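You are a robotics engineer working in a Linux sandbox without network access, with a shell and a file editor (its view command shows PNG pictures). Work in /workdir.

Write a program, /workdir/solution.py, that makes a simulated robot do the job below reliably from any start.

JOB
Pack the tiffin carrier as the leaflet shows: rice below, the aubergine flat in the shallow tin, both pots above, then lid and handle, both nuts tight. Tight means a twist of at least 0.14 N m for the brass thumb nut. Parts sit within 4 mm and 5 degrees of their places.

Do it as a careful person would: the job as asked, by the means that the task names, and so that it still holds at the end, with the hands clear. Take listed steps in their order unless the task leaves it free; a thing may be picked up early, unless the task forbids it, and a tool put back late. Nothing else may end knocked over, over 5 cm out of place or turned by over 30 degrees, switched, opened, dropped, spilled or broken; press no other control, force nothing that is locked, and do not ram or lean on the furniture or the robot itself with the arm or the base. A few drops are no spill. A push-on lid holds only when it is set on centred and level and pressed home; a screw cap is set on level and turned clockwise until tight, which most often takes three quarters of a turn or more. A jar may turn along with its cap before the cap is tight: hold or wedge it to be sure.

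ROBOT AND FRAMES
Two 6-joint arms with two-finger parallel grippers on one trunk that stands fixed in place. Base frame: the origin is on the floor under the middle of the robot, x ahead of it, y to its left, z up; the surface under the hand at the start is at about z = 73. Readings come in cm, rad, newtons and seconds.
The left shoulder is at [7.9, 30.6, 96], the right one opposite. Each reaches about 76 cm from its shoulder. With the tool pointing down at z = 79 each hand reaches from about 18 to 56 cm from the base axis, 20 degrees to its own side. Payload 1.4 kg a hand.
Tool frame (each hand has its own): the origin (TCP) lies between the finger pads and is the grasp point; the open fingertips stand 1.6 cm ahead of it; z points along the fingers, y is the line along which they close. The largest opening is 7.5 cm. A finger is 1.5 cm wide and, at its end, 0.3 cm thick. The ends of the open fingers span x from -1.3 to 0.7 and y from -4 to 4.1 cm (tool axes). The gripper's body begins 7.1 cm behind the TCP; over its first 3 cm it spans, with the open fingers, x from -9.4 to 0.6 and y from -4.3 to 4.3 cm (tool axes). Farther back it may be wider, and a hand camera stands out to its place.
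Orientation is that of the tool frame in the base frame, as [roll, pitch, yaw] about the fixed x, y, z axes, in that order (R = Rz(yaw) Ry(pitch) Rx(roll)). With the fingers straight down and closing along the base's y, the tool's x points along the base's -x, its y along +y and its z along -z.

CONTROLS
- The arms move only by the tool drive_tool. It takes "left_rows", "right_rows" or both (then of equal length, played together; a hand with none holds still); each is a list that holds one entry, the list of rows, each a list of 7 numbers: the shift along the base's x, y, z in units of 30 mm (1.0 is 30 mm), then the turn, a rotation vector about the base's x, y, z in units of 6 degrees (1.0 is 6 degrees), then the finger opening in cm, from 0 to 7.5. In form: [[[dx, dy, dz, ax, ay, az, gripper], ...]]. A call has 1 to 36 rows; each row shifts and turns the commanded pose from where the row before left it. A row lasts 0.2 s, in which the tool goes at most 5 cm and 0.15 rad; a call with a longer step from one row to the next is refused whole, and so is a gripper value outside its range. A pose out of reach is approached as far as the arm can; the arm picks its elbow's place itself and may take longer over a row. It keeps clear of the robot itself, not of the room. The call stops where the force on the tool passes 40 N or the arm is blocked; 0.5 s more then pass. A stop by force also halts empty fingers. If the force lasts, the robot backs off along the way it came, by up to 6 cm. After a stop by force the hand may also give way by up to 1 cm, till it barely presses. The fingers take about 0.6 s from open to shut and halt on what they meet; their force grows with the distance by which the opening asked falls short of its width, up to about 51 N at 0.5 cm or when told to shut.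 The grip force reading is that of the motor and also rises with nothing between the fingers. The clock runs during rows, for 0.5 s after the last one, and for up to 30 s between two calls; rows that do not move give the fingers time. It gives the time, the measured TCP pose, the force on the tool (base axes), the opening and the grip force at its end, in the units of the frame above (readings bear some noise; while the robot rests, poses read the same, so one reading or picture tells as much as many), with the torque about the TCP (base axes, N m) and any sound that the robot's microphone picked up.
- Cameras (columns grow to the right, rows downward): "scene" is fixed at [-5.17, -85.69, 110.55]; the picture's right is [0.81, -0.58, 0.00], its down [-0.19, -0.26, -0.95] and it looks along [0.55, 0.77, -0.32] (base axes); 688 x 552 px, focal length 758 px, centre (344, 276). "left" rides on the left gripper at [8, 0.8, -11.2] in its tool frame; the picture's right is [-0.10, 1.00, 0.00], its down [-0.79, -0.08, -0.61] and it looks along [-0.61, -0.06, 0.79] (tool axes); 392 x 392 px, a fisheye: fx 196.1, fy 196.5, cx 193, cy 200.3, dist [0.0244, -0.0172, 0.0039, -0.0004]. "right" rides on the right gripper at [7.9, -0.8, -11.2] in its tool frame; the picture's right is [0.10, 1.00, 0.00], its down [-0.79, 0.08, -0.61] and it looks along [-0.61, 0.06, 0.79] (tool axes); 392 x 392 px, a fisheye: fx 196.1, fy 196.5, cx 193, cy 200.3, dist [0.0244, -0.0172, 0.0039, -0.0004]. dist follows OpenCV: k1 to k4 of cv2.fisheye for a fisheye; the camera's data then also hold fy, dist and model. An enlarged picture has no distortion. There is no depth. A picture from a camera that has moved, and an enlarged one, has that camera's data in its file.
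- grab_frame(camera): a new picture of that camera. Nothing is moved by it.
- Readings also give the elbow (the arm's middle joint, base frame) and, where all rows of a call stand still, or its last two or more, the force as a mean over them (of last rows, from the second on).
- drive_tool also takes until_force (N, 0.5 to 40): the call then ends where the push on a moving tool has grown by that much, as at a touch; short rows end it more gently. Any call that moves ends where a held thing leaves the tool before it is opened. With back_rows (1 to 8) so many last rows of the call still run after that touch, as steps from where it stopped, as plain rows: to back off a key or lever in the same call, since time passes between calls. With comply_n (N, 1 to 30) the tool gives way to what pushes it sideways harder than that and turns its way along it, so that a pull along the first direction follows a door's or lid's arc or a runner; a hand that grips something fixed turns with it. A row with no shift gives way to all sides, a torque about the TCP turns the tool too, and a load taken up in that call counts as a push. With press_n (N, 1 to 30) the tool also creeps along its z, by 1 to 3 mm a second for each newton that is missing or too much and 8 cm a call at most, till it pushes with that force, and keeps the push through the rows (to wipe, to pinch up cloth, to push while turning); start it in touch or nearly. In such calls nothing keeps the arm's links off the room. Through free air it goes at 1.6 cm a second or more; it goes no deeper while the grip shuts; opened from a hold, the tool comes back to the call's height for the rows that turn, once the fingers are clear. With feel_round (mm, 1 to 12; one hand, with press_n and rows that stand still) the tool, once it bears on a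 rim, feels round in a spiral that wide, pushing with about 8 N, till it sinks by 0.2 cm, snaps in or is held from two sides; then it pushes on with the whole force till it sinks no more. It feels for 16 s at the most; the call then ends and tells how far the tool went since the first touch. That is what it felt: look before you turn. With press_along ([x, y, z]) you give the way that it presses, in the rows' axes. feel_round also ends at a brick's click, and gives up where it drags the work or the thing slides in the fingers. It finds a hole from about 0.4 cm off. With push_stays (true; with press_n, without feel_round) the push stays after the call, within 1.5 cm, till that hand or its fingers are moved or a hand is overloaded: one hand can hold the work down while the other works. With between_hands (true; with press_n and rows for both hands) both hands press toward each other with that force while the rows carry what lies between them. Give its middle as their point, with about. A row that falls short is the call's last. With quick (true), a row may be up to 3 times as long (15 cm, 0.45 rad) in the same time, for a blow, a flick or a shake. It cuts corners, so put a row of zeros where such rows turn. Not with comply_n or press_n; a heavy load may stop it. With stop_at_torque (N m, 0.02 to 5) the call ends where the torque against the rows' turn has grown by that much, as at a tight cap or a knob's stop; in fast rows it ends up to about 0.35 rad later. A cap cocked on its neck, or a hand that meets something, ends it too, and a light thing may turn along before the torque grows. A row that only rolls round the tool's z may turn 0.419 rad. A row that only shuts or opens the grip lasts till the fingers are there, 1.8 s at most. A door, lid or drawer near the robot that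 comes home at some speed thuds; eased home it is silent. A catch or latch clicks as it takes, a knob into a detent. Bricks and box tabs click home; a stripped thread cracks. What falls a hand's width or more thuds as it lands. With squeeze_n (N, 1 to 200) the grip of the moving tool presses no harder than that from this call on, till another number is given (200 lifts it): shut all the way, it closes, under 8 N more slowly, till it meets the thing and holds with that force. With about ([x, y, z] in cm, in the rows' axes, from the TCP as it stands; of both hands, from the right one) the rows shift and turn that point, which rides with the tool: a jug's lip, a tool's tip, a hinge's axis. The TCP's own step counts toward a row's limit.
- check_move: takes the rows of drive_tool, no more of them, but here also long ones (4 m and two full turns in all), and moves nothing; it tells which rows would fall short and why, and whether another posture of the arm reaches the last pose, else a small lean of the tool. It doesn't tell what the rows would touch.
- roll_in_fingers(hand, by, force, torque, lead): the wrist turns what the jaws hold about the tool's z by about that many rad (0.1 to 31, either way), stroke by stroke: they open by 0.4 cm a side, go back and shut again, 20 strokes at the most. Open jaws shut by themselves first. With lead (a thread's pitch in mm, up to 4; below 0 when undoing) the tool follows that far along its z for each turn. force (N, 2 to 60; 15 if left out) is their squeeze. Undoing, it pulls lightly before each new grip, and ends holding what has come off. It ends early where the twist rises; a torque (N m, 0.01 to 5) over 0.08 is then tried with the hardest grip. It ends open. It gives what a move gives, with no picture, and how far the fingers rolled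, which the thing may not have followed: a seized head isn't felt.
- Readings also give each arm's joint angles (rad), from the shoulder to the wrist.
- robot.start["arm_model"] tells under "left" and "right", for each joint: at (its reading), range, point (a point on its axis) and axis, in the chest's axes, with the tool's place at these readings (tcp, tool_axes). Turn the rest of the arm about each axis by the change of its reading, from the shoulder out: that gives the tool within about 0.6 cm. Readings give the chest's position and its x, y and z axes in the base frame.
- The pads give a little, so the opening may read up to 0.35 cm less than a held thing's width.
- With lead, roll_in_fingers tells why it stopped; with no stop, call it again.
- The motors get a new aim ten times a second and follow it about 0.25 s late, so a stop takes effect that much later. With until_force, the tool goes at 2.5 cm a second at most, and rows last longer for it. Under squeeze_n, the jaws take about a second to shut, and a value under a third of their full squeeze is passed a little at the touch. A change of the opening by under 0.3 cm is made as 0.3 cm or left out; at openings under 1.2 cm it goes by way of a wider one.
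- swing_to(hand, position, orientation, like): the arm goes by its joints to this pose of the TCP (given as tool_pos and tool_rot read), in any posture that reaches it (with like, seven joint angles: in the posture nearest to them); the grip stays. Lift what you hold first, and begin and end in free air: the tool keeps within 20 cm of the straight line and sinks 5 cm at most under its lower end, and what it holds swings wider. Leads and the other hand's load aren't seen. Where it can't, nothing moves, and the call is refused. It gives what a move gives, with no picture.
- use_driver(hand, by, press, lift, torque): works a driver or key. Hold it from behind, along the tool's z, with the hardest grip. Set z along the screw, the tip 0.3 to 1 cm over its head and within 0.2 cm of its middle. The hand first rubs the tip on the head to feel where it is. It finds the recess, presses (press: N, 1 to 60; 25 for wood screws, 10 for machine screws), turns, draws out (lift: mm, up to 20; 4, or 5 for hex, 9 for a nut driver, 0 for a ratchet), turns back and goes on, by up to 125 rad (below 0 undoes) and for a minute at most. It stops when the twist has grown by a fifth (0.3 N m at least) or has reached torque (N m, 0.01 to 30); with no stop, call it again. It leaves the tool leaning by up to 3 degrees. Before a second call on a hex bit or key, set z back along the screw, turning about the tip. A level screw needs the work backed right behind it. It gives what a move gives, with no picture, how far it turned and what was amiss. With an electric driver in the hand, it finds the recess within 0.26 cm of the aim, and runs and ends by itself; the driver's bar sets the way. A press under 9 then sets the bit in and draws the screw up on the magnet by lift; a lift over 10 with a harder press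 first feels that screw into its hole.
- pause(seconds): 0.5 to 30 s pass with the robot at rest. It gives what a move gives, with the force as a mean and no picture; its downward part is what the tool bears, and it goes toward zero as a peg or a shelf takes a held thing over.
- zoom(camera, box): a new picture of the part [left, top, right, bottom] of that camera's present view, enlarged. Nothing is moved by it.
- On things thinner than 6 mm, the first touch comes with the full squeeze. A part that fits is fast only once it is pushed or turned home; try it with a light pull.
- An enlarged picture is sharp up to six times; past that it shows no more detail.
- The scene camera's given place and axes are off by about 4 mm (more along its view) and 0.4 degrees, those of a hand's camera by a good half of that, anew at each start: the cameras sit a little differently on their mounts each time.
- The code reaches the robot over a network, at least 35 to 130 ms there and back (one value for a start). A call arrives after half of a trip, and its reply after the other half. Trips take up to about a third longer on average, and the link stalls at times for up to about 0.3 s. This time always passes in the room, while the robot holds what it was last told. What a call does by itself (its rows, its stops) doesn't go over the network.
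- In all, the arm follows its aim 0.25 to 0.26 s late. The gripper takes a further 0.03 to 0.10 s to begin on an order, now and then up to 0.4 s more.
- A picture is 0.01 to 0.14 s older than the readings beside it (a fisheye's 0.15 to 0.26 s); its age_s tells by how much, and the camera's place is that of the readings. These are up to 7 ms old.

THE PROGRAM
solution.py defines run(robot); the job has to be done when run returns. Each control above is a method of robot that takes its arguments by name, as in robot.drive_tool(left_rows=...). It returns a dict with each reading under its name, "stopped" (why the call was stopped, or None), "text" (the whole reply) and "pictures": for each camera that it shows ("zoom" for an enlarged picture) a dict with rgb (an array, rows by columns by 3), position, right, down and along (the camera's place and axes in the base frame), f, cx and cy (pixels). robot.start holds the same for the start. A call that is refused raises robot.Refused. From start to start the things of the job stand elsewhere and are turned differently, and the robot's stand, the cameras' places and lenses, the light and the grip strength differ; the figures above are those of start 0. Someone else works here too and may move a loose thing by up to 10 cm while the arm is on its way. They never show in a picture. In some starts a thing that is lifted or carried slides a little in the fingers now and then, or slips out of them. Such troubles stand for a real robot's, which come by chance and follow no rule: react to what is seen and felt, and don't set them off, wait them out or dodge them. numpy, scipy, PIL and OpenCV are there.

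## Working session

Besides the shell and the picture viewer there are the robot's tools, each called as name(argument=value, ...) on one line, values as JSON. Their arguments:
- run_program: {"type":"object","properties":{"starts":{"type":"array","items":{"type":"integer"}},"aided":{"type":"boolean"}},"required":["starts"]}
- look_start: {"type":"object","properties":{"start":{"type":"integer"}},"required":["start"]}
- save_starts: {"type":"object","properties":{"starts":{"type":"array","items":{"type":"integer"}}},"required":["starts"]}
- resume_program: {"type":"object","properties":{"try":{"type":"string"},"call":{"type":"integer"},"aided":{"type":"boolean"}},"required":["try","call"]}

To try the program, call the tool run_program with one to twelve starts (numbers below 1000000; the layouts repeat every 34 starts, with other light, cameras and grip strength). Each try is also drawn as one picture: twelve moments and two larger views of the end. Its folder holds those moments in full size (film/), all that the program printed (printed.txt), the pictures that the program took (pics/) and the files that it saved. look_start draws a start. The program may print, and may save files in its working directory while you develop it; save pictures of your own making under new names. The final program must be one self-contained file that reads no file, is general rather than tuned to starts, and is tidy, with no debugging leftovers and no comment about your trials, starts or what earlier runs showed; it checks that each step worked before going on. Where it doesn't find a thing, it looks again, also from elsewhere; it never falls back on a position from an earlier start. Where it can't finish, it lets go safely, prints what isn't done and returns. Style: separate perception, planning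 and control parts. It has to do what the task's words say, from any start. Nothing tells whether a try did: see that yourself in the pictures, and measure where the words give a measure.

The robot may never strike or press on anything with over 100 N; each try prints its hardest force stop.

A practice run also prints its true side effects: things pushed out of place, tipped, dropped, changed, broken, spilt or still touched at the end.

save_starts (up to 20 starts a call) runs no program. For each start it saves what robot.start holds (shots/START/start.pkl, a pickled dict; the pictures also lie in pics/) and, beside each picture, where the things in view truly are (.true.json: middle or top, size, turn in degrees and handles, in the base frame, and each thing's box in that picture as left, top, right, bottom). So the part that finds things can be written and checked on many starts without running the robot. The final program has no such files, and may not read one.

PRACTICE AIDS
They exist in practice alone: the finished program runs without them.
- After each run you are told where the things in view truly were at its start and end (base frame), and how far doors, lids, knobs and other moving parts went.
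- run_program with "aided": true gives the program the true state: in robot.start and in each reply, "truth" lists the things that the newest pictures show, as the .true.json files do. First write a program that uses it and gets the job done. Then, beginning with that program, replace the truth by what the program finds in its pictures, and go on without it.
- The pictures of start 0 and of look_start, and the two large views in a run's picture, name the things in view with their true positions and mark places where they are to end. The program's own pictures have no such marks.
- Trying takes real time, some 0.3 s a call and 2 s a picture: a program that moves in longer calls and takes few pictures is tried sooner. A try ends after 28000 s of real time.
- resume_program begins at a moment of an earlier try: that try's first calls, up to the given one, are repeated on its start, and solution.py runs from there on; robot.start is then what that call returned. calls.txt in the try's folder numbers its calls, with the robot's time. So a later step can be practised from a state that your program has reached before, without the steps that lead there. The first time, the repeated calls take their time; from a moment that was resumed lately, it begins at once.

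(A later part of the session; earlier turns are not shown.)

run_program(starts=[37,44,47,48,58,62,74,76,85,86,90,98], aided=true)

```text
start 37: the program ran to its end; ended at 1280 s after 912 calls; force stops 0; side effects: none; picture: runs/017_start37/film.png
truly, at the start (base frame, cm): tiffin frame middle [50.1, 10.1, 82.8], turned -180.0 degrees; rice tin middle [56.8, 33.5, 76.6], turned -90.0 degrees; shallow tin middle [39.8, 31.5, 75.7], turned -90.0 degrees; deep tin middle [56.8, -7.0, 76.6], turned -90.0 degrees; golden aubergine round middle [30.2, 51.2, 75.5], turned -176.0 degrees; golden aubergine round middle [42.8, 47.1, 75.6], turned 10.0 degrees; golden aubergine round middle [50.9, 47.2, 75.6], turned 110.0 degrees; dal pot middle [64.5, -24.5, 75.9], turned -120.0 degrees; chutney pot middle [34.0, -27.2, 75.6], turned -8.0 degrees; tiffin lid middle [39.3, -4.5, 75.5], turned -90.0 degrees; handle bar middle [35.8, 13.0, 76.7], turned -90.0 degrees; brass thumb nut middle [38.4, -19.2, 75.0], turned 93.0 degrees; brass thumb nut middle [42.1, -13.9, 75.0], turned -70.0 degrees; green styling board middle [46.3, 13.0, 73.6], turned -90.0 degrees; long platter middle [42.8, 47.2, 74.5], turned -90.0 degrees
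truly, at the end (base frame, cm): tiffin frame middle [34.6, -6.0, 82.8], turned 148.0 degrees; rice tin middle [34.5, -6.0, 77.1], turned 148.0 degrees; shallow tin middle [34.7, -6.0, 81.0], turned 148.0 degrees; deep tin middle [34.6, -6.1, 84.9], turned 148.0 degrees; tiffin lid middle [34.6, -6.1, 88.0], turned -77.0 degrees; handle bar middle [34.4, -6.0, 91.9], turned -32.0 degrees; brass thumb nut middle [28.3, -2.1, 90.7], turned 164.0 degrees; brass thumb nut middle [40.8, -9.9, 90.7], turned -54.0 degrees; green styling board middle [46.3, 13.0, 73.6], turned -90.0 degrees; long platter middle [42.8, 47.2, 74.5], turned -90.0 degrees
Trying again: the rice tin is not where it was
Trying again: stopped in row 10 (right hand): the held thing left the tool; the commanded pose is now the measured one
The carrier is packed, and both nuts are tight.

start 44: the program ran to its end; ended at 1167 s after 874 calls; force stops 0; side effects: none; picture: runs/017_start44/film.png
truly, at the start (base frame, cm): tiffin frame middle [51.3, 3.0, 82.8], turned -90.0 degrees; rice tin middle [56.8, 23.5, 76.6], turned -90.0 degrees; shallow tin middle [39.8, 21.5, 75.7], turned -90.0 degrees; deep tin middle [56.8, -17.0, 76.6], turned -90.0 degrees; golden aubergine round middle [32.5, 34.2, 75.6], turned 5.0 degrees; golden aubergine round middle [41.9, 42.2, 75.1], turned 103.0 degrees; golden aubergine round middle [56.8, 36.8, 75.4], turned 153.0 degrees; dal pot middle [61.0, -37.0, 75.6], turned 176.0 degrees; chutney pot middle [53.0, -34.5, 75.9], turned 67.0 degrees; tiffin lid middle [34.1, -15.9, 75.5], turned 4.0 degrees; handle bar middle [35.8, 3.0, 76.7], turned -90.0 degrees; brass thumb nut middle [47.4, -14.8, 75.0], turned -69.0 degrees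; brass thumb nut middle [33.3, -34.9, 75.0], turned -152.0 degrees; green styling board middle [46.3, 3.0, 73.6], turned -90.0 degrees; long platter middle [42.8, 37.2, 74.5], turned -90.0 degrees
truly, at the end (base frame, cm): tiffin frame middle [34.7, 0.8, 82.8], turned -120.0 degrees; rice tin middle [34.7, 0.8, 77.1], turned -120.0 degrees; shallow tin middle [34.6, 0.9, 81.0], turned -120.0 degrees; deep tin middle [34.8, 0.8, 84.9], turned -120.0 degrees; tiffin lid middle [34.9, 0.8, 88.0], turned 94.0 degrees; handle bar middle [34.8, 0.8, 91.9], turned -120.0 degrees; brass thumb nut middle [31.0, -5.6, 90.7], turned -34.0 degrees; brass thumb nut middle [38.4, 7.2, 90.7], turned -167.0 degrees; long platter middle [42.8, 37.2, 74.5], turned -90.0 degrees; green styling board middle [46.3, 3.0, 73.6], turned -90.0 degrees
Trying again: stopped in row 14 (left hand): the held thing left the tool; the commanded pose is now the measured one
The carrier is packed, and both nuts are tight.

start 47: the program ran to its end; ended at 1837 s after 1288 calls; force stops 1, the hardest at 51 N; side effects: none; picture: runs/017_start47/film.png
truly, at the start (base frame, cm): tiffin frame middle [45.8, -5.7, 82.8], turned 179.0 degrees; rice tin middle [51.6, 16.7, 76.6], turned -90.0 degrees; shallow tin middle [34.6, 14.5, 75.7], turned -90.0 degrees; deep tin middle [52.0, -23.8, 76.6], turned -90.0 degrees; golden aubergine round middle [23.4, 31.5, 75.3], turned -27.0 degrees; golden aubergine round middle [37.5, 30.2, 75.6], turned 10.0 degrees; golden aubergine round middle [45.6, 30.3, 75.6], turned 110.0 degrees; dal pot middle [57.6, -44.0, 75.5], turned -131.0 degrees; chutney pot middle [35.0, -40.2, 75.9], turned 28.0 degrees; tiffin lid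 middle [27.7, -17.3, 75.5], turned 163.0 degrees; handle bar middle [24.7, 13.9, 76.7], turned 97.0 degrees; brass thumb nut middle [40.0, -21.9, 75.0], turned 22.0 degrees; brass thumb nut middle [26.5, -33.4, 75.0], turned 35.0 degrees; green styling board middle [41.3, -3.9, 73.6], turned -90.0 degrees; long platter middle [37.5, 30.2, 74.5], turned -90.0 degrees
truly, at the end (base frame, cm): tiffin frame middle [41.1, -24.3, 82.8], turned 104.0 degrees; rice tin middle [41.1, -24.3, 77.1], turned -76.0 degrees; shallow tin middle [41.1, -24.3, 81.0], turned -76.0 degrees; deep tin middle [41.0, -24.4, 84.9], turned -76.0 degrees; tiffin lid middle [41.1, -24.5, 88.0], turned -139.0 degrees; handle bar middle [39.3, -9.6, 86.0], turned -89.0 degrees; brass thumb nut middle [39.3, -17.2, 90.8], turned 23.0 degrees; long platter middle [37.5, 30.2, 74.5], turned -90.0 degrees; green styling board middle [41.3, -3.9, 73.6], turned -90.0 degrees
Trying again: stopped in row 6 (left hand): the held thing left the tool; the commanded pose is now the measured one
Trying again: the fingers missed the nut
Trying again: the fingers missed the nut
Trying again: the frame is not where it was
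Trying again: no grip suits the frame
Trying again: the arm fell short
Trying again: the arm fell short
Trying again: the arm fell short
Trying again: the arm fell short
Trying again: the arm fell short
Trying again: the frame is not where it was
Trying again: stopped in row 7 (right hand): the force on the tool passed its limit at 51 N (the readings are from after the stop); the commanded pose is now the measured one
Gave up (stopped in row 7 (right hand): the force on the tool passed its limit at 51 N (the readings are from after the stop); the commanded pose is now the measured one). Not done: nut.

start 48: the program ran to its end; ended at 1375 s after 956 calls; force stops 0; side effects: none; picture: runs/017_start48/film.png
truly, at the start (base frame, cm): tiffin frame middle [41.1, 7.2, 82.8], turned -89.0 degrees; rice tin middle [46.3, 27.7, 76.6], turned -89.0 degrees; shallow tin middle [29.3, 25.5, 75.7], turned -89.0 degrees; deep tin middle [46.1, -9.4, 76.6], turned 180.0 degrees; golden aubergine round middle [30.5, 47.4, 74.7], turned -35.0 degrees; golden aubergine round middle [19.0, 32.6, 75.0], turned 0.0 degrees; golden aubergine round middle [48.1, 40.1, 75.0], turned -88.0 degrees; dal pot middle [45.5, -22.1, 75.9], turned -78.0 degrees; chutney pot middle [19.7, -29.8, 75.9], turned -174.0 degrees; tiffin lid middle [29.3, -10.5, 75.5], turned -89.0 degrees; handle bar middle [25.6, 6.9, 76.7], turned -89.0 degrees; brass thumb nut middle [38.2, -27.0, 75.0], turned -172.0 degrees; brass thumb nut middle [41.6, -32.9, 74.0], turned 113.0 degrees; green styling board middle [36.1, 7.1, 73.6], turned -89.0 degrees; long platter middle [32.1, 41.2, 74.5], turned -89.0 degrees; tiffin leaflet middle [70.3, 5.4, 86.3], turned -86.0 degrees
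truly, at the end (base frame, cm): tiffin frame middle [36.9, 5.4, 82.8], turned -121.0 degrees; rice tin middle [36.8, 5.4, 77.1], turned -121.0 degrees; shallow tin middle [36.9, 5.3, 81.0], turned 59.0 degrees; deep tin middle [37.0, 5.4, 84.9], turned -121.0 degrees; tiffin lid middle [37.1, 5.4, 88.0], turned -76.0 degrees; handle bar middle [36.9, 5.4, 91.9], turned -122.0 degrees; brass thumb nut middle [40.7, 11.7, 90.7], turned -66.0 degrees; brass thumb nut middle [33.0, -0.9, 90.7], turned -115.0 degrees; long platter middle [32.1, 41.2, 74.5], turned -89.0 degrees; green styling board middle [36.1, 7.1, 73.6], turned -89.0 degrees
The carrier is packed, and both nuts are tight.

start 58: the program ran to its end; ended at 1663 s after 1159 calls; force stops 0; side effects: none; picture: runs/017_start58/film.png
truly, at the start (base frame, cm): tiffin frame middle [57.9, 6.4, 82.8], turned -89.0 degrees; rice tin middle [57.0, 26.5, 76.6], turned -90.0 degrees; shallow tin middle [34.7, 25.9, 75.7], turned -81.0 degrees; deep tin middle [57.1, -14.0, 76.6], turned -90.0 degrees; golden aubergine round middle [30.5, 41.1, 75.5], turned 133.0 degrees; golden aubergine round middle [42.8, 42.2, 75.6], turned 94.0 degrees; golden aubergine round middle [55.1, 39.8, 75.6], turned -71.0 degrees; dal pot middle [58.8, -31.7, 75.9], turned 155.0 degrees; chutney pot middle [36.0, -34.2, 75.5], turned 132.0 degrees; tiffin lid middle [39.6, -11.5, 75.5], turned -90.0 degrees; handle bar middle [42.1, 4.6, 76.7], turned -114.0 degrees; brass thumb nut middle [46.3, -32.6, 75.0], turned -81.0 degrees; brass thumb nut middle [42.7, -22.0, 75.0], turned 112.0 degrees; green styling board middle [46.5, 6.0, 73.6], turned -90.0 degrees; long platter middle [43.0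, 40.2, 74.5], turned -90.0 degrees
truly, at the end (base frame, cm): tiffin frame middle [33.3, -11.9, 82.8], turned -88.0 degrees; rice tin middle [33.4, -11.8, 77.1], turned -88.0 degrees; shallow tin middle [33.3, -12.0, 81.0], turned -88.0 degrees; deep tin middle [33.5, -11.9, 84.9], turned -88.0 degrees; tiffin lid middle [33.6, -11.9, 88.0], turned -102.0 degrees; handle bar middle [33.3, -12.1, 91.9], turned -88.0 degrees; brass thumb nut middle [33.0, -4.5, 90.7], turned -60.0 degrees; brass thumb nut middle [33.6, -19.3, 90.7], turned 104.0 degrees; green styling board middle [46.5, 6.0, 73.6], turned -90.0 degrees; long platter middle [43.0, 40.2, 74.5], turned -90.0 degrees
Trying again: the fingers missed the nut
Trying again: the arm fell short
The carrier is packed, and both nuts are tight.

start 62: the program ran to its end; ended at 909 s after 704 calls; force stops 0; side effects: none; picture: runs/017_start62/film.png
truly, at the start (base frame, cm): tiffin frame middle [40.9, 8.7, 82.8], turned -89.0 degrees; rice tin middle [46.1, 29.3, 76.6], turned -89.0 degrees; shallow tin middle [29.2, 27.1, 75.7], turned -89.0 degrees; deep tin middle [46.6, -11.2, 76.6], turned -89.0 degrees; golden aubergine round middle [20.7, 45.6, 75.6], turned 47.0 degrees; golden aubergine round middle [32.0, 42.8, 75.6], turned 11.0 degrees; golden aubergine round middle [45.2, 41.8, 75.4], turned -82.0 degrees; dal pot middle [52.4, -31.8, 75.4], turned 153.0 degrees; chutney pot middle [34.4, -27.3, 75.9], turned 129.0 degrees; tiffin lid middle [30.3, -9.4, 75.5], turned -164.0 degrees; handle bar middle [19.4, 13.5, 76.7], turned 98.0 degrees; brass thumb nut middle [19.2, -12.6, 75.0], turned -167.0 degrees; brass thumb nut middle [24.4, -27.0, 75.0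], turned 94.0 degrees; green styling board middle [35.9, 8.7, 73.6], turned -89.0 degrees; long platter middle [32.0, 42.8, 74.5], turned -89.0 degrees
truly, at the end (base frame, cm): tiffin frame middle [36.4, 6.8, 82.8], turned -119.0 degrees; rice tin middle [36.4, 6.7, 77.1], turned -119.0 degrees; shallow tin middle [36.5, 6.7, 81.0], turned 61.0 degrees; deep tin middle [36.4, 6.8, 84.9], turned -97.0 degrees; tiffin lid middle [36.5, 6.9, 88.0], turned -148.0 degrees; handle bar middle [23.5, 12.3, 75.2], turned 106.0 degrees; brass thumb nut middle [19.2, -12.6, 75.0], turned -167.0 degrees; brass thumb nut middle [24.4, -27.0, 75.0], turned 94.0 degrees; long platter middle [32.0, 42.8, 74.5], turned -89.0 degrees; green styling board middle [35.9, 8.7, 73.6], turned -89.0 degrees; red towel middle [52.1, 57.8, 75.5], its own corners [[61.4, 50.6, 73.1], [50.7, 59.8, 73.1], [47.1, 51.2, 73.1], [60.1, 62.3, 73.1]], 21% lying open
Trying again: stopped in row 10 (left hand): the held thing left the tool; the commanded pose is now the measured one
Gave up (not found: handle). Not done: handle, nut, nut.

start 74: the program ran to its end; ended at 1282 s after 908 calls; force stops 0; side effects: none; picture: runs/017_start74/film.png
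truly, at the start (base frame, cm): tiffin frame middle [56.3, 2.2, 82.8], turned -90.0 degrees; rice tin middle [61.7, 22.7, 76.6], turned -90.0 degrees; shallow tin middle [43.4, 20.1, 75.7], turned 176.0 degrees; deep tin middle [61.8, -17.8, 76.6], turned -90.0 degrees; golden aubergine round middle [38.2, 34.3, 75.6], turned -64.0 degrees; golden aubergine round middle [47.2, 41.9, 74.8], turned -130.0 degrees; golden aubergine round middle [55.7, 36.4, 75.6], turned 110.0 degrees; dal pot middle [65.0, -39.3, 75.3], turned -92.0 degrees; chutney pot middle [36.1, -28.5, 75.9], turned 145.0 degrees; tiffin lid middle [44.3, -15.3, 75.5], turned -90.0 degrees; handle bar middle [33.7, -2.0, 76.7], turned 99.0 degrees; brass thumb nut middle [35.2, -20.5, 75.0], turned 77.0 degrees; brass thumb nut middle [43.4, -35.9, 75.0], turned -75.0 degrees; long platter middle [47.7, 36.4, 74.5], turned -90.0 degrees; green styling board middle [51.3, 2.2, 73.6], turned -90.0 degrees
truly, at the end (base frame, cm): tiffin frame middle [36.5, 4.1, 82.8], turned -65.0 degrees; rice tin middle [36.4, 4.1, 77.1], turned -65.0 degrees; shallow tin middle [36.4, 4.1, 81.0], turned 115.0 degrees; deep tin middle [36.5, 4.2, 84.9], turned -65.0 degrees; tiffin lid middle [36.4, 4.2, 88.0], turned -79.0 degrees; handle bar middle [36.5, 3.9, 91.9], turned 115.0 degrees; brass thumb nut middle [33.4, 10.8, 90.7], turned -179.0 degrees; brass thumb nut middle [39.6, -2.6, 90.7], turned 57.0 degrees; long platter middle [47.7, 36.4, 74.5], turned -90.0 degrees; green styling board middle [51.2, 2.2, 73.6], turned -90.0 degrees
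Trying again: the shallow tin is not where it was
The carrier is packed, and both nuts are tight.

start 76: the program ran to its end; ended at 1464 s after 1121 calls; force stops 0; side effects: none; picture: runs/017_start76/film.png
truly, at the start (base frame, cm): tiffin frame middle [46.3, 8.0, 82.8], turned -90.0 degrees; rice tin middle [51.8, 28.5, 76.6], turned -90.0 degrees; shallow tin middle [34.8, 26.5, 75.7], turned -90.0 degrees; deep tin middle [51.8, -12.0, 76.6], turned -90.0 degrees; golden aubergine round middle [25.7, 42.1, 75.6], turned -54.0 degrees; golden aubergine round middle [37.8, 42.2, 75.6], turned 10.0 degrees; golden aubergine round middle [57.9, 10.7, 75.0], turned -170.0 degrees; dal pot middle [53.5, -31.8, 75.7], turned -85.0 degrees; chutney pot middle [35.9, -23.9, 75.9], turned -46.0 degrees; tiffin lid middle [32.1, -10.0, 75.5], turned 5.0 degrees; handle bar middle [25.3, 15.9, 76.7], turned -87.0 degrees; brass thumb nut middle [39.2, -33.3, 74.3], turned 11.0 degrees; brass thumb nut middle [27.8, -29.4, 75.0], turned -40.0 degrees; long platter middle [37.8, 42.2, 74.5], turned -90.0 degrees; green styling board middle [41.3, 8.0, 73.6], turned -90.0 degrees; red towel middle [57.1, 57.8, 75.5], its own corners [[66.4, 50.6, 73.1], [55.7, 59.8, 73.1], [52.1, 51.2, 73.1], [65.1, 62.3, 73.1]], 21% lying open
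truly, at the end (base frame, cm): tiffin frame middle [37.8, 1.9, 82.8], turned -128.0 degrees; rice tin middle [37.9, 1.9, 77.1], turned -128.0 degrees; shallow tin middle [37.7, 1.9, 81.0], turned -128.0 degrees; deep tin middle [37.9, 1.7, 84.9], turned -128.0 degrees; tiffin lid middle [37.9, 1.7, 88.0], turned 11.0 degrees; handle bar middle [37.8, 2.0, 91.9], turned -127.0 degrees; brass thumb nut middle [24.1, 10.0, 75.0], turned 105.0 degrees; brass thumb nut middle [33.3, -4.0, 91.2], turned 57.0 degrees; long platter middle [37.8, 42.2, 74.5], turned -90.0 degrees; green styling board middle [41.3, 8.0, 73.6], turned -90.0 degrees
Trying again: the aubergine round has moved
Trying again: the dal pot does not sit right
Trying again: the fingers missed the nut
Trying again: the nut is not to be seen
Gave up (not found: frame). Not done: nut, nut.

start 85: the program ran to its end; ended at 1315 s after 953 calls; force stops 0; side effects: none; picture: runs/017_start85/film.png
truly, at the start (base frame, cm): tiffin frame middle [46.3, 3.0, 82.8], turned -90.0 degrees; rice tin middle [51.8, 23.5, 76.6], turned -90.0 degrees; shallow tin middle [32.9, 23.4, 75.7], turned 13.0 degrees; deep tin middle [51.8, -17.0, 76.6], turned -90.0 degrees; golden aubergine round middle [27.9, 40.2, 75.6], turned -135.0 degrees; golden aubergine round middle [36.1, 37.0, 75.6], turned -64.0 degrees; golden aubergine round middle [45.9, 37.2, 75.6], turned 110.0 degrees; dal pot middle [61.3, -31.2, 75.6], turned -151.0 degrees; chutney pot middle [39.2, -36.9, 75.6], turned -60.0 degrees; tiffin lid middle [28.7, -19.3, 75.5], turned -82.0 degrees; handle bar middle [32.7, 1.7, 76.7], turned 105.0 degrees; brass thumb nut middle [28.5, -29.5, 75.0], turned 109.0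 degrees; brass thumb nut middle [47.1, -37.0, 74.1], turned 162.0 degrees; green styling board middle [41.3, 3.0, 73.6], turned -90.0 degrees; long platter middle [37.8, 37.2, 74.5], turned -90.0 degrees
truly, at the end (base frame, cm): tiffin frame middle [29.5, -3.7, 82.8], turned -29.0 degrees; rice tin middle [29.5, -3.6, 77.1], turned 152.0 degrees; shallow tin middle [29.5, -3.6, 81.0], turned -28.0 degrees; deep tin middle [29.5, -3.8, 84.9], turned -29.0 degrees; dal pot middle [32.1, -5.0, 84.6], turned -59.0 degrees; tiffin lid middle [29.4, -3.8, 88.0], turned 12.0 degrees; handle bar middle [29.3, -3.7, 91.9], turned -29.0 degrees; brass thumb nut middle [23.0, -0.1, 90.7], turned -111.0 degrees; brass thumb nut middle [36.0, -7.2, 90.7], turned -88.0 degrees; long platter middle [37.8, 37.2, 74.5], turned -90.0 degrees; green styling board middle [41.3, 3.0, 73.6], turned -90.0 degrees
Trying again: the chutney pot does not sit right
The carrier is packed, and both nuts are tight.

start 86: the program ran to its end; ended at 1396 s after 988 calls; force stops 0; side effects: none; picture: runs/017_start86/film.png
truly, at the start (base frame, cm): tiffin frame middle [56.3, -7.0, 82.8], turned -90.0 degrees; rice tin middle [61.8, 13.5, 76.6], turned -90.0 degrees; shallow tin middle [44.8, 11.5, 75.7], turned -90.0 degrees; deep tin middle [61.8, -27.0, 76.6], turned -90.0 degrees; golden aubergine round middle [36.9, 33.9, 74.5], turned -46.0 degrees; golden aubergine round middle [44.2, 32.2, 75.1], turned 92.0 degrees; golden aubergine round middle [55.9, 27.2, 75.6], turned 110.0 degrees; dal pot middle [59.8, -47.1, 75.6], turned -175.0 degrees; chutney pot middle [51.8, -40.5, 75.9], turned -90.0 degrees; tiffin lid middle [42.9, -26.4,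 75.5], turned 47.0 degrees; handle bar middle [41.7, -6.7, 76.7], turned -117.0 degrees; brass thumb nut middle [44.3, -42.6, 75.0], turned -50.0 degrees; brass thumb nut middle [38.5, -42.4, 75.0], turned 101.0 degrees; long platter middle [47.8, 27.2, 74.5], turned -90.0 degrees; green styling board middle [51.3, -7.0, 73.6], turned -90.0 degrees; red towel middle [67.1, 42.8, 75.5], its own corners [[76.4, 35.6, 73.1], [65.7, 44.8, 73.1], [62.1, 36.2, 73.1], [75.2, 47.2, 73.1]], 21% lying open
truly, at the end (base frame, cm): tiffin frame middle [38.5, -9.9, 82.8], turned -76.0 degrees; rice tin middle [38.6, -10.0, 77.1], turned -77.0 degrees; shallow tin middle [38.5, -9.8, 81.0], turned -77.0 degrees; deep tin middle [38.6, -9.9, 84.9], turned -76.0 degrees; golden aubergine round middle [36.7, -7.4, 80.8], turned 159.0 degrees; golden aubergine round middle [37.6, -12.6, 80.7], turned -95.0 degrees; golden aubergine round middle [41.7, -9.3, 80.7], turned 108.0 degrees; dal pot middle [38.2, -7.1, 84.6], turned -37.0 degrees; chutney pot middle [39.6, -12.8, 84.6], turned 120.0 degrees; tiffin lid middle [38.7, -9.9, 88.0], turned 47.0 degrees; handle bar middle [38.7, -10.1, 91.9], turned 104.0 degrees; brass thumb nut middle [36.8, -2.7, 90.7], turned 6.0 degrees; brass thumb nut middle [40.2, -17.1, 90.7], turned 125.0 degrees; long platter middle [47.8, 27.2, 74.5], turned -90.0 degrees; green styling board middle [51.3, -7.0, 73.6], turned -90.0 degrees
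The carrier is packed, and both nuts are tight.

start 90: the program ran to its end; ended at 1312 s after 887 calls; force stops 0; side effects: none; picture: runs/017_start90/film.png
truly, at the start (base frame, cm): tiffin frame middle [47.4, -6.3, 82.8], turned -80.0 degrees; rice tin middle [46.8, 13.5, 76.6], turned -90.0 degrees; shallow tin middle [29.8, 11.5, 75.7], turned -90.0 degrees; deep tin middle [46.8, -27.0, 76.6], turned -90.0 degrees; golden aubergine round middle [19.1, 8.0, 75.0], turned -112.0 degrees; golden aubergine round middle [18.7, 17.7, 75.0], turned -64.0 degrees; golden aubergine round middle [40.9, 27.2, 75.6], turned 110.0 degrees; dal pot middle [50.9, -40.4, 75.9], turned 175.0 degrees; chutney pot middle [39.0, -44.2, 75.9], turned -76.0 degrees; tiffin lid middle [31.4, -26.4, 75.5], turned -105.0 degrees; handle bar middle [24.5, -5.6, 76.7], turned 19.0 degrees; brass thumb nut middle [31.0, -41.0, 75.0], turned -65.0 degrees; brass thumb nut middle [19.8, -36.3, 75.0], turned 119.0 degrees; green styling board middle [36.3, -7.0, 73.6], turned -90.0 degrees; long platter middle [32.8, 27.2, 74.5], turned -90.0 degrees; tiffin leaflet middle [67.5, -12.4, 86.3], turned -89.0 degrees
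truly, at the end (base frame, cm): tiffin frame middle [31.9, -6.5, 82.8], turned -29.0 degrees; rice tin middle [31.9, -6.4, 77.1], turned 152.0 degrees; shallow tin middle [31.9, -6.5, 81.0], turned -28.0 degrees; deep tin middle [32.0, -6.5, 84.9], turned -29.0 degrees; golden aubergine round middle [33.7, -9.0, 80.7], turned -53.0 degrees; golden aubergine round middle [33.4, -3.6, 80.7], turned 177.0 degrees; golden aubergine round middle [28.9, -6.6, 80.7], turned 155.0 degrees; chutney pot middle [34.6, -7.9, 84.6], turned 28.0 degrees; tiffin lid middle [31.9, -6.6, 88.0], turned -149.0 degrees; handle bar middle [32.0, -6.5, 91.9], turned 152.0 degrees; brass thumb nut middle [38.4, -10.0, 90.7], turned 64.0 degrees; brass thumb nut middle [25.5, -2.9, 90.7], turned -88.0 degrees; long platter middle [32.8, 27.2, 74.5], turned -90.0 degrees; green styling board middle [36.3, -7.0, 73.6], turned -90.0 degrees; red towel middle [52.1, 42.8, 75.5], its own corners [[61.4, 35.6, 73.1], [50.7, 44.8, 73.1], [47.1, 36.2, 73.1], [60.2, 47.2, 73.1]], 21% lying open
The carrier is packed, and both nuts are tight.

start 98: the program ran to its end; ended at 1302 s after 906 calls; force stops 0; side effects: none; picture: runs/017_start98/film.png
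truly, at the start (base frame, cm): tiffin frame middle [41.1, 6.3, 82.8], turned -89.0 degrees; rice tin middle [46.4, 26.9, 76.6], turned -89.0 degrees; shallow tin middle [29.4, 24.7, 75.7], turned -89.0 degrees; deep tin middle [52.1, -22.3, 76.6], turned 2.0 degrees; golden aubergine round middle [18.1, 37.1, 75.3], turned -38.0 degrees; golden aubergine round middle [18.6, 28.5, 75.0], turned -116.0 degrees; golden aubergine round middle [48.6, 41.4, 75.0], turned -102.0 degrees; dal pot middle [45.3, -35.6, 74.7], turned -96.0 degrees; chutney pot middle [38.6, -27.8, 75.9], turned 0.0 degrees; tiffin lid middle [29.3, -11.3, 75.5], turned -89.0 degrees; handle bar middle [25.6, 6.1, 76.7], turned -89.0 degrees; brass thumb nut middle [27.8, -26.1, 75.0], turned 108.0 degrees; brass thumb nut middle [24.8, -31.5, 75.0], turned 55.0 degrees; green styling board middle [36.1, 6.3, 73.6], turned -89.0 degrees; long platter middle [32.2, 40.4, 74.5], turned -89.0 degrees
truly, at the end (base frame, cm): tiffin frame middle [32.0, -10.4, 82.8], turned -31.0 degrees; rice tin middle [31.9, -10.3, 77.1], turned 149.0 degrees; shallow tin middle [32.1, -10.3, 81.0], turned -31.0 degrees; deep tin middle [32.1, -10.3, 84.9], turned -31.0 degrees; tiffin lid middle [32.1, -10.2, 88.0], turned -62.0 degrees; handle bar middle [31.9, -10.3, 91.9], turned -31.0 degrees; brass thumb nut middle [38.4, -14.1, 90.7], turned 47.0 degrees; brass thumb nut middle [25.6, -6.6, 90.7], turned 161.0 degrees; green styling board middle [36.1, 6.3, 73.6], turned -89.0 degrees; long platter middle [32.2, 40.4, 74.5], turned -89.0 degrees
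The carrier is packed, and both nuts are tight.
```

```bash
cd /workdir; for s in 47 58 76 85 62; do echo "== $s"; tools/lg 17 $s | grep -E 'SETBACK|STOPPED|SHORT' | cut -c1-140 | head -14; done; for s in 37 44 48 74 86 90 98; do tail -1 runs/017_start$s/log.txt; done
```

```text
== 47
[c204 p125] STOPPED drive_tool stopped in row 6 (left hand): the held thing left the tool; the commanded pose is now the measured one
[c204 p125] SETBACK stopped in row 6 (left hand): the held thing left the tool; the commanded pose is now the measured one
[c660 p340] STOPPED drive_tool stopped in row 12 (right hand): it sank and bears again, or is held from two sides; the commanded pose is now
[c728 p358] STOPPED drive_tool stopped in row 7 (left hand): the held thing left the tool; the commanded pose is now the measured one; sw3.3
[c829 p379] STOPPED drive_tool stopped in row 1 (left hand): the held thing left the tool; the commanded pose is now the measured one; grip 
[c829 p379] SETBACK the fingers missed the nut
[c845 p386] SETBACK the fingers missed the nut
[c865 p394] STOPPED drive_tool stopped in row 3 (left hand): the torque grew by the amount asked; the commanded pose is now the measured one
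[c929 p417] SETBACK the frame is not where it was
[c971 p449] SETBACK no grip suits the frame
[c1222 p646] SETBACK the arm fell short
[c1225 p648] SETBACK the arm fell short
[c1231 p652] SETBACK the arm fell short
[c1234 p654] SETBACK the arm fell short
== 58
[c681 p291] SETBACK the fingers missed the nut
[c707 p296] STOPPED drive_tool stopped in row 3 (right hand): the torque grew by the amount asked; the commanded pose is now the measured on
[c719 p299] STOPPED drive_tool stopped in row 4 (right hand): the held thing left the tool; the commanded pose is now the measured one; sw0.
[c769 p310] SETBACK the arm fell short
[c999 p490] STOPPED drive_tool stopped in row 5 (right hand): the torque grew by the amount asked; the commanded pose is now the measured on
[c1055 p512] STOPPED drive_tool stopped in row 12 (right hand): it sank and bears again, or is held from two sides; the commanded pose is no
[c1139 p533] STOPPED drive_tool stopped in row 4 (right hand): the torque grew by the amount asked; the commanded pose is now the measured o
[c1152 p536] SHORT (row 1: the arm can't take that pose from this posture; short by .0 cm and .052 rad)
== 76
[c234 p130] SETBACK the round has moved
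[c433 p218] SETBACK the dal pot does not sit right
[c738 p339] STOPPED drive_tool stopped in row 12 (right hand): it sank and bears again, or is held from two sides; the commanded pose is now
[c769 p350] SETBACK the fingers missed the nut
[c776 p353] SETBACK the nut is not to be seen
[c1119 p634] SETBACK not found: frame
== 85
[c562 p256] SETBACK the chutney pot does not sit right
[c808 p343] STOPPED drive_tool stopped in row 5 (right hand): the torque grew by the amount asked; the commanded pose is now the measured on
[c860 p365] STOPPED drive_tool stopped in row 12 (right hand): it sank and bears again, or is held from two sides; the commanded pose is now
[c933 p385] STOPPED drive_tool stopped in row 5 (right hand): the torque grew by the amount asked; the commanded pose is now the measured on
== 62
[c528 p239] STOPPED drive_tool stopped in row 10 (left hand): the held thing left the tool; the commanded pose is now the measured one
[c528 p239] SETBACK stopped in row 10 (left hand): the held thing left the tool; the commanded pose is now the measured one
[c530 p239] SHORT (row 5: joint 4 at its end (1 is at the shoulder); short by .5 cm and .0 rad); went left [22. 16. 99.5] hd-30 ln15 room0.3
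[c702 p357] SETBACK not found: handle
[c912 p371 t1280 w2874 u120] END
[c874 p372 t1161 w2652 u130] END
[c956 p377 t1375 w3054 u120] END
[c908 p359 t1282 w3114 u109] END
[c988 p382 t1392 w3210 u121] END
[c887 p384 t1312 w2978 u125] END
[c906 p364 t1301 w2907 u114] END
```

```bash
cd /workdir; wc -l src/*.py
```

```text
   234 src/10_geometry.py
   195 src/20_shapes.py
   333 src/30_fit.py
   215 src/32_estimate.py
   266 src/34_eye.py
    55 src/40_kinematics.py
   138 src/42_grips.py
   336 src/44_plan.py
   126 src/50_arm.py
   219 src/52_handling.py
   262 src/60_job.py
   114 src/90_dev.py
  2493 total
```

```bash
cd /workdir; cat src/60_job.py
```

```text
# =============================================================================
# The job
# =============================================================================

ATTEMPTS = 8
STROKES = 30
STROKE_SPEED, LAST_STEP = 0.25, 0.05  # rad a row
TIGHT = 0.22  # N m; what the job asks for, and a margin for the rough reading


class Packer(Handler):
    """Goes through the leaflet's steps and checks each."""

    def __init__(self, robot):
        super().__init__(robot)
        self.loose = [self.estimate.add(name, shape) for name, shape, _ in LEAFLET]
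        self.packed = []
        self.site = None
        self.facing = np.eye(4)  # the frame looks the same both ways round

    def persist(self, step, *arguments):
        """Repeats a step until it reports that it is done."""
        setback = None
        for _ in range(ATTEMPTS):
            try:
                if setback:
                    self.recover()
                if step(*arguments):
                    return
            except Setback as error:
                setback = error
                print(f'Trying again: {setback}')
        raise Failure(setback or 'it took too many moves')

    def in_carrier(self, body):
        return inverse(self.carrier.pose) @ body.pose

    def set_up(self):
        """Brings the frame to where both hands can work above its rods, unless it is there."""
        self.search([self.carrier], self.carrier.centre)
        if self.site is not None and apart(self.site, self.carrier.pose) < 3:
            return
        site, in_way = self.planner.site(zip(self.loose, (goal for _, _, goal in LEAFLET[len(self.packed):])))
        self.planner.watch(site)
        if not np.allclose(abs(inverse(site) @ self.carrier.pose), np.eye(4), atol=0.01):
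            for body in in_way:
                self.persist(self.clear_away, body, site)
            self.persist(self.move_frame, site)
        self.site = self.carrier.pose
        if not self.packed:
            self.facing = turned(0 if site[:3, 0] @ self.site[:3, 0] > 0 else np.pi)

    def clear_away(self, body, site):
        self.search([body], body.centre)
        self.shift(body, self.planner.parking(body, None, site))
        return True

    def move_frame(self, site):
        frame, planner = self.carrier, self.planner
        self.search([frame], frame.centre)
        self.shift(frame, cheapest(planner.setting_down(hand, frame, [site], planner.pick_costs(hand, frame))[0]
                                   for hand in self.arms))
        return True

    def pack(self, shape, goal):
        """Puts a thing of some shape into its place, or brings it a move nearer to that."""
        bodies = [body for body in self.loose if body.shape is shape]
        for body in bodies:
            self.search([body], body.centre)
        self.set_up()
        for body in bodies:
            if tilt_of(body.pose) > TOPPLED:
                self.shift(body, self.planner.righting(body))
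                return False
        goal = self.planner.roomiest(shape, self.facing @ goal)
        askew = [body for body in bodies if self.on_carrier(body)]
        plan = self.planner.reseating if askew else self.planner.packing
        moves = {body: cheapest(plan(hand, body, goal) for hand in self.arms) for body in askew or bodies}
        body = min(moves, key=lambda body: moves[body].cost)
        move = moves[body]
        parking = self.planner.parking(body, goal) if move.cost > DETOUR + 2 else NO_MOVE
        if min(move.cost, parking.cost) > BRUSH and tilt_of(body.pose) > 5 * DEG:
            parking = cheapest([parking, self.planner.righting(body)])
        if parking.cost + DETOUR < move.cost:
            self.shift(body, parking)
            return False
        self.pick(body, move, 0.8 if askew else 2.5)
        self.insert(self.arms[move.hand], body, move.goal)
        if shape is NUT:
            self.estimate.put(body, goal.copy(), NUT.spread(0.02, 0.1, 0.1, 0), self.carrier)
        elif shape is BAR:
            self.estimate.hand_over(body, self.carrier)
        else:
            self.estimate.merge(body, self.carrier, levelled(self.in_carrier(body), goal[2, 3]))
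        self.loose.remove(body)
        self.packed.append(body)
        return True

    def aim(self, body, goal, height):
        """The tool's pose with a held thing so high above its place, and the point of the tool that counts."""
        return (self.carrier.pose @ raised(goal, height) @ inverse(body.local),
                carry(body.local, np.mean(HOLES.get(body.shape, [TCP]), axis=0)))

    def line_up(self, arm, body, goal, height, tolerance):
        target, centre = self.aim(body, goal, height)
        arm.settle(target, tolerance, centre, ROD_X if body.shape.symmetry else 0)

    def lower(self, arm, body, goal, height, speed):
        target, centre = self.aim(body, goal, height)
        arm.approach(target, speed, centre)

    def hover(self, arm, body, goal, entry):
        """Lines a held thing up just above the height at which it first meets the carrier."""
        for height, tolerance in ((1.2, 0.15), (0.5, 0.08)):
            self.line_up(arm, body, goal, entry + height, tolerance)
            if not self.observe(arm, body):
                raise Setback(f'the {body.name} is not to be seen in the fingers')
        self.line_up(arm, body, goal, entry + 0.3, 0.1 if body.shape is NUT else 0.05)

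    def threaded(self, body):
        x, y, z = carry(self.in_carrier(body), HOLES[body.shape]).T
        return z.max() < ROD_HEIGHT - 0.55 and np.hypot(abs(x) - ROD_X, y).max() < 0.6

    def thread(self, arm, body, goal):
        """Gets a part's holes over the tips of the rods."""
        entry = ROD_HEIGHT - goal[2, 3] - HOLES[body.shape][0, 2]
        for _ in range(4):
            self.hover(arm, body, goal, entry)
            if body.shape is NUT:
                arm.press()
            else:
                self.lower(arm, body, goal, entry - 1.2, SLOW / 2)
                self.estimate.loosen(body, body.shape.spread(0.15, 0.15, 3, 1))
            self.estimate.loosen(self.carrier, spread_of(0.15, 0.005, 0.02, 1))
            if self.observe(arm, body) and self.threaded(body):
                return
            if body.shape is NUT:
                arm.press(feel_round=5)
                self.estimate.loosen(self.carrier, spread_of(0.7, 0.005, 0.02, 5))
                if self.observe(arm, body) and self.threaded(body):
                    return
            arm.follow([raised(arm.hand.pose, 2.5)], SLOW)
            self.observe(arm, body)
        raise Setback(f'the {body.name} does not go over the rods')

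    def insert(self, arm, body, goal):
        """Brings a held part into its place, lets go and checks how it sits."""
        rise = OVER_RODS - goal[2, 3]
        from_afar = apart(self.in_carrier(body), goal) > 1.5
        if from_afar:
            self.reach(arm, self.aim(body, goal, rise)[0])
        self.observe(arm, body)
        if not self.carrier_seen:
            raise Setback('the frame is not where it was')
        if from_afar:
            self.line_up(arm, body, goal, rise - 0.3, 0.3)
        if body.shape not in HOLES:
            self.hover(arm, body, goal, self.carrier.shape.face[0, 2] - goal[2, 3])
        elif not self.threaded(body):
            self.thread(arm, body, goal)
        if self.in_carrier(body)[2, 3] > goal[2, 3] + 2:
            self.lower(arm, body, goal, 0.9, 1.5 * SLOW)
            self.observe(arm, body)
        if body.shape is not NUT:
            self.line_up(arm, body, goal, 0.5, 0.1)
            self.lower(arm, body, goal, -0.15, SLOW / 2)
        self.release(arm, body, max(rise, 3))
        self.estimate.loosen(self.carrier, spread_of(0.2, 0.005, 0.02, 1))
        self.estimate.loosen(body, body.shape.spread(0.2, 0.2, 2, 1))
        body.known = self.observe(arm, body)
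        if not (body.known and self.sits(body, goal)):
            raise Setback(f'the {body.name} does not sit right')

    def sits(self, body, goal):
        place = self.in_carrier(body)
        if body.shape is NUT:
            return self.threaded(body)
        return (apart(place, goal) < (0.7 if body.shape is ROUND else 0.38)
                and -0.7 < place[2, 3] - goal[2, 3] < 0.35 and tilt_of(place) < (7 if body.shape is ROUND else 4) * DEG)

    def screw_down(self, nut):
        """Runs a nut down its rod, stroke by stroke, and tightens it."""
        self.search([self.carrier], self.carrier.centre)
        move, grips = cheapest(self.planner.stroke(hand, nut) for hand in self.arms), GRIPS[NUT]
        if not np.isfinite(move.cost):
            raise Setback('the nut is out of reach')
        arm, idling, home, tight = self.arms[move.hand], [0.08], False, False
        arm.grip(grips.wide)
        self.reach(arm, raised(nut.pose @ move.grip, 2.5))
        if not self.observe(arm, nut):
            raise Setback('the nut is not to be seen')
        arm.settle(raised(nut.pose @ move.grip, 1.7), 0.3)
        for _ in range(STROKES):
            arm.settle(nut.pose @ move.grip, 0.15, carry(inverse(move.grip), EZ), 0, 4)
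            arm.grip(0.0, 200 if home else grips.squeeze)
            if not self.holds(arm, nut):
                raise Setback('the fingers missed the nut')
            start, stroke = heading(arm.hand, arm.hand.pose), arm.turning(nut.pose, move.goal, STROKE_SPEED)
            if home:
                free, tight = False, self.tighten(arm, nut, move.goal, np.median(idling))
            else:
                free = not arm.swivel(stroke, stop_at_torque=0.12)
                idling += [arm.torque] * free
            home, angle = not (home or free), start - heading(arm.hand, arm.hand.pose)
            nut.local[2, 3] = max(nut.local[2, 3] - PITCH * angle / (2 * np.pi), ROD_HEIGHT - NUT_HOME)
            arm.grip(grips.wide)
            self.estimate.loosen(self.carrier, spread_of(0.2, 0.005, 0.02, 1.5))
            if tight:
                break
            if not free:
                self.estimate.loosen(self.carrier, spread_of(0.6, 0.005, 0.02, 5))
                arm.eye.look()
            arm.swivel(-stroke[::-1] if free else arm.turning(nut.pose, -angle, STROKE_SPEED))
            arm.eye.look()
        arm.follow([raised(arm.hand.pose, 3)], SLOW, rest=3)
        self.estimate.loosen(nut, NUT.spread(0.01, 0.3, 0.1, 0))
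        if not (tight and self.observe(arm, nut) and nut.local[2, 3] < ROD_HEIGHT - NUT_HOME + 0.35):
            raise Setback('the nut is not tight')
        return True

    def tighten(self, arm, nut, angle, idling):
        """Turns a nut on in small steps until it resists, or takes the whole carrier along."""
        yaw, torques = yaw_of(self.carrier.pose), [0.0]
        for _ in range(int(angle / LAST_STEP)):
            arm.swivel(arm.turning(nut.pose, LAST_STEP, LAST_STEP))
            torques.append(arm.torque - idling)
            if min(torques[-2:]) > TIGHT:
                return True
            if len(torques) % 4 == 0:
                self.estimate.loosen(self.carrier, spread_of(0.5, 0.005, 0.02, 4))
                arm.eye.look()
                if wrap(yaw - yaw_of(self.carrier.pose)) > 5 * DEG:
                    return True
        return False

    def stand_clear(self):
        for arm in self.arms.values():
            self.rest(arm)
        return True

    def give_up(self):
        """Sets down what is held, as far as that can be done, and takes the hands away."""
        with contextlib.suppress(Failure):
            self.persist(lambda: self.recover() or self.stand_clear())


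def run(robot):
    packer = Packer(robot)
    to_do = [name for name, _, _ in LEAFLET]
    try:
        packer.persist(packer.get_bearings)
        packer.search([packer.carrier, *packer.loose])
        for _, shape, goal in LEAFLET:
            packer.persist(packer.pack, shape, goal)
            if shape is NUT:
                packer.persist(packer.screw_down, packer.packed[-1])
            to_do.pop(0)
        packer.persist(packer.stand_clear)
        print('The carrier is packed, and both nuts are tight.')
    except Failure as failure:
        packer.give_up()
        print(f'Gave up ({failure}). Not done: {", ".join(to_do) or "taking the hands away"}.')
```

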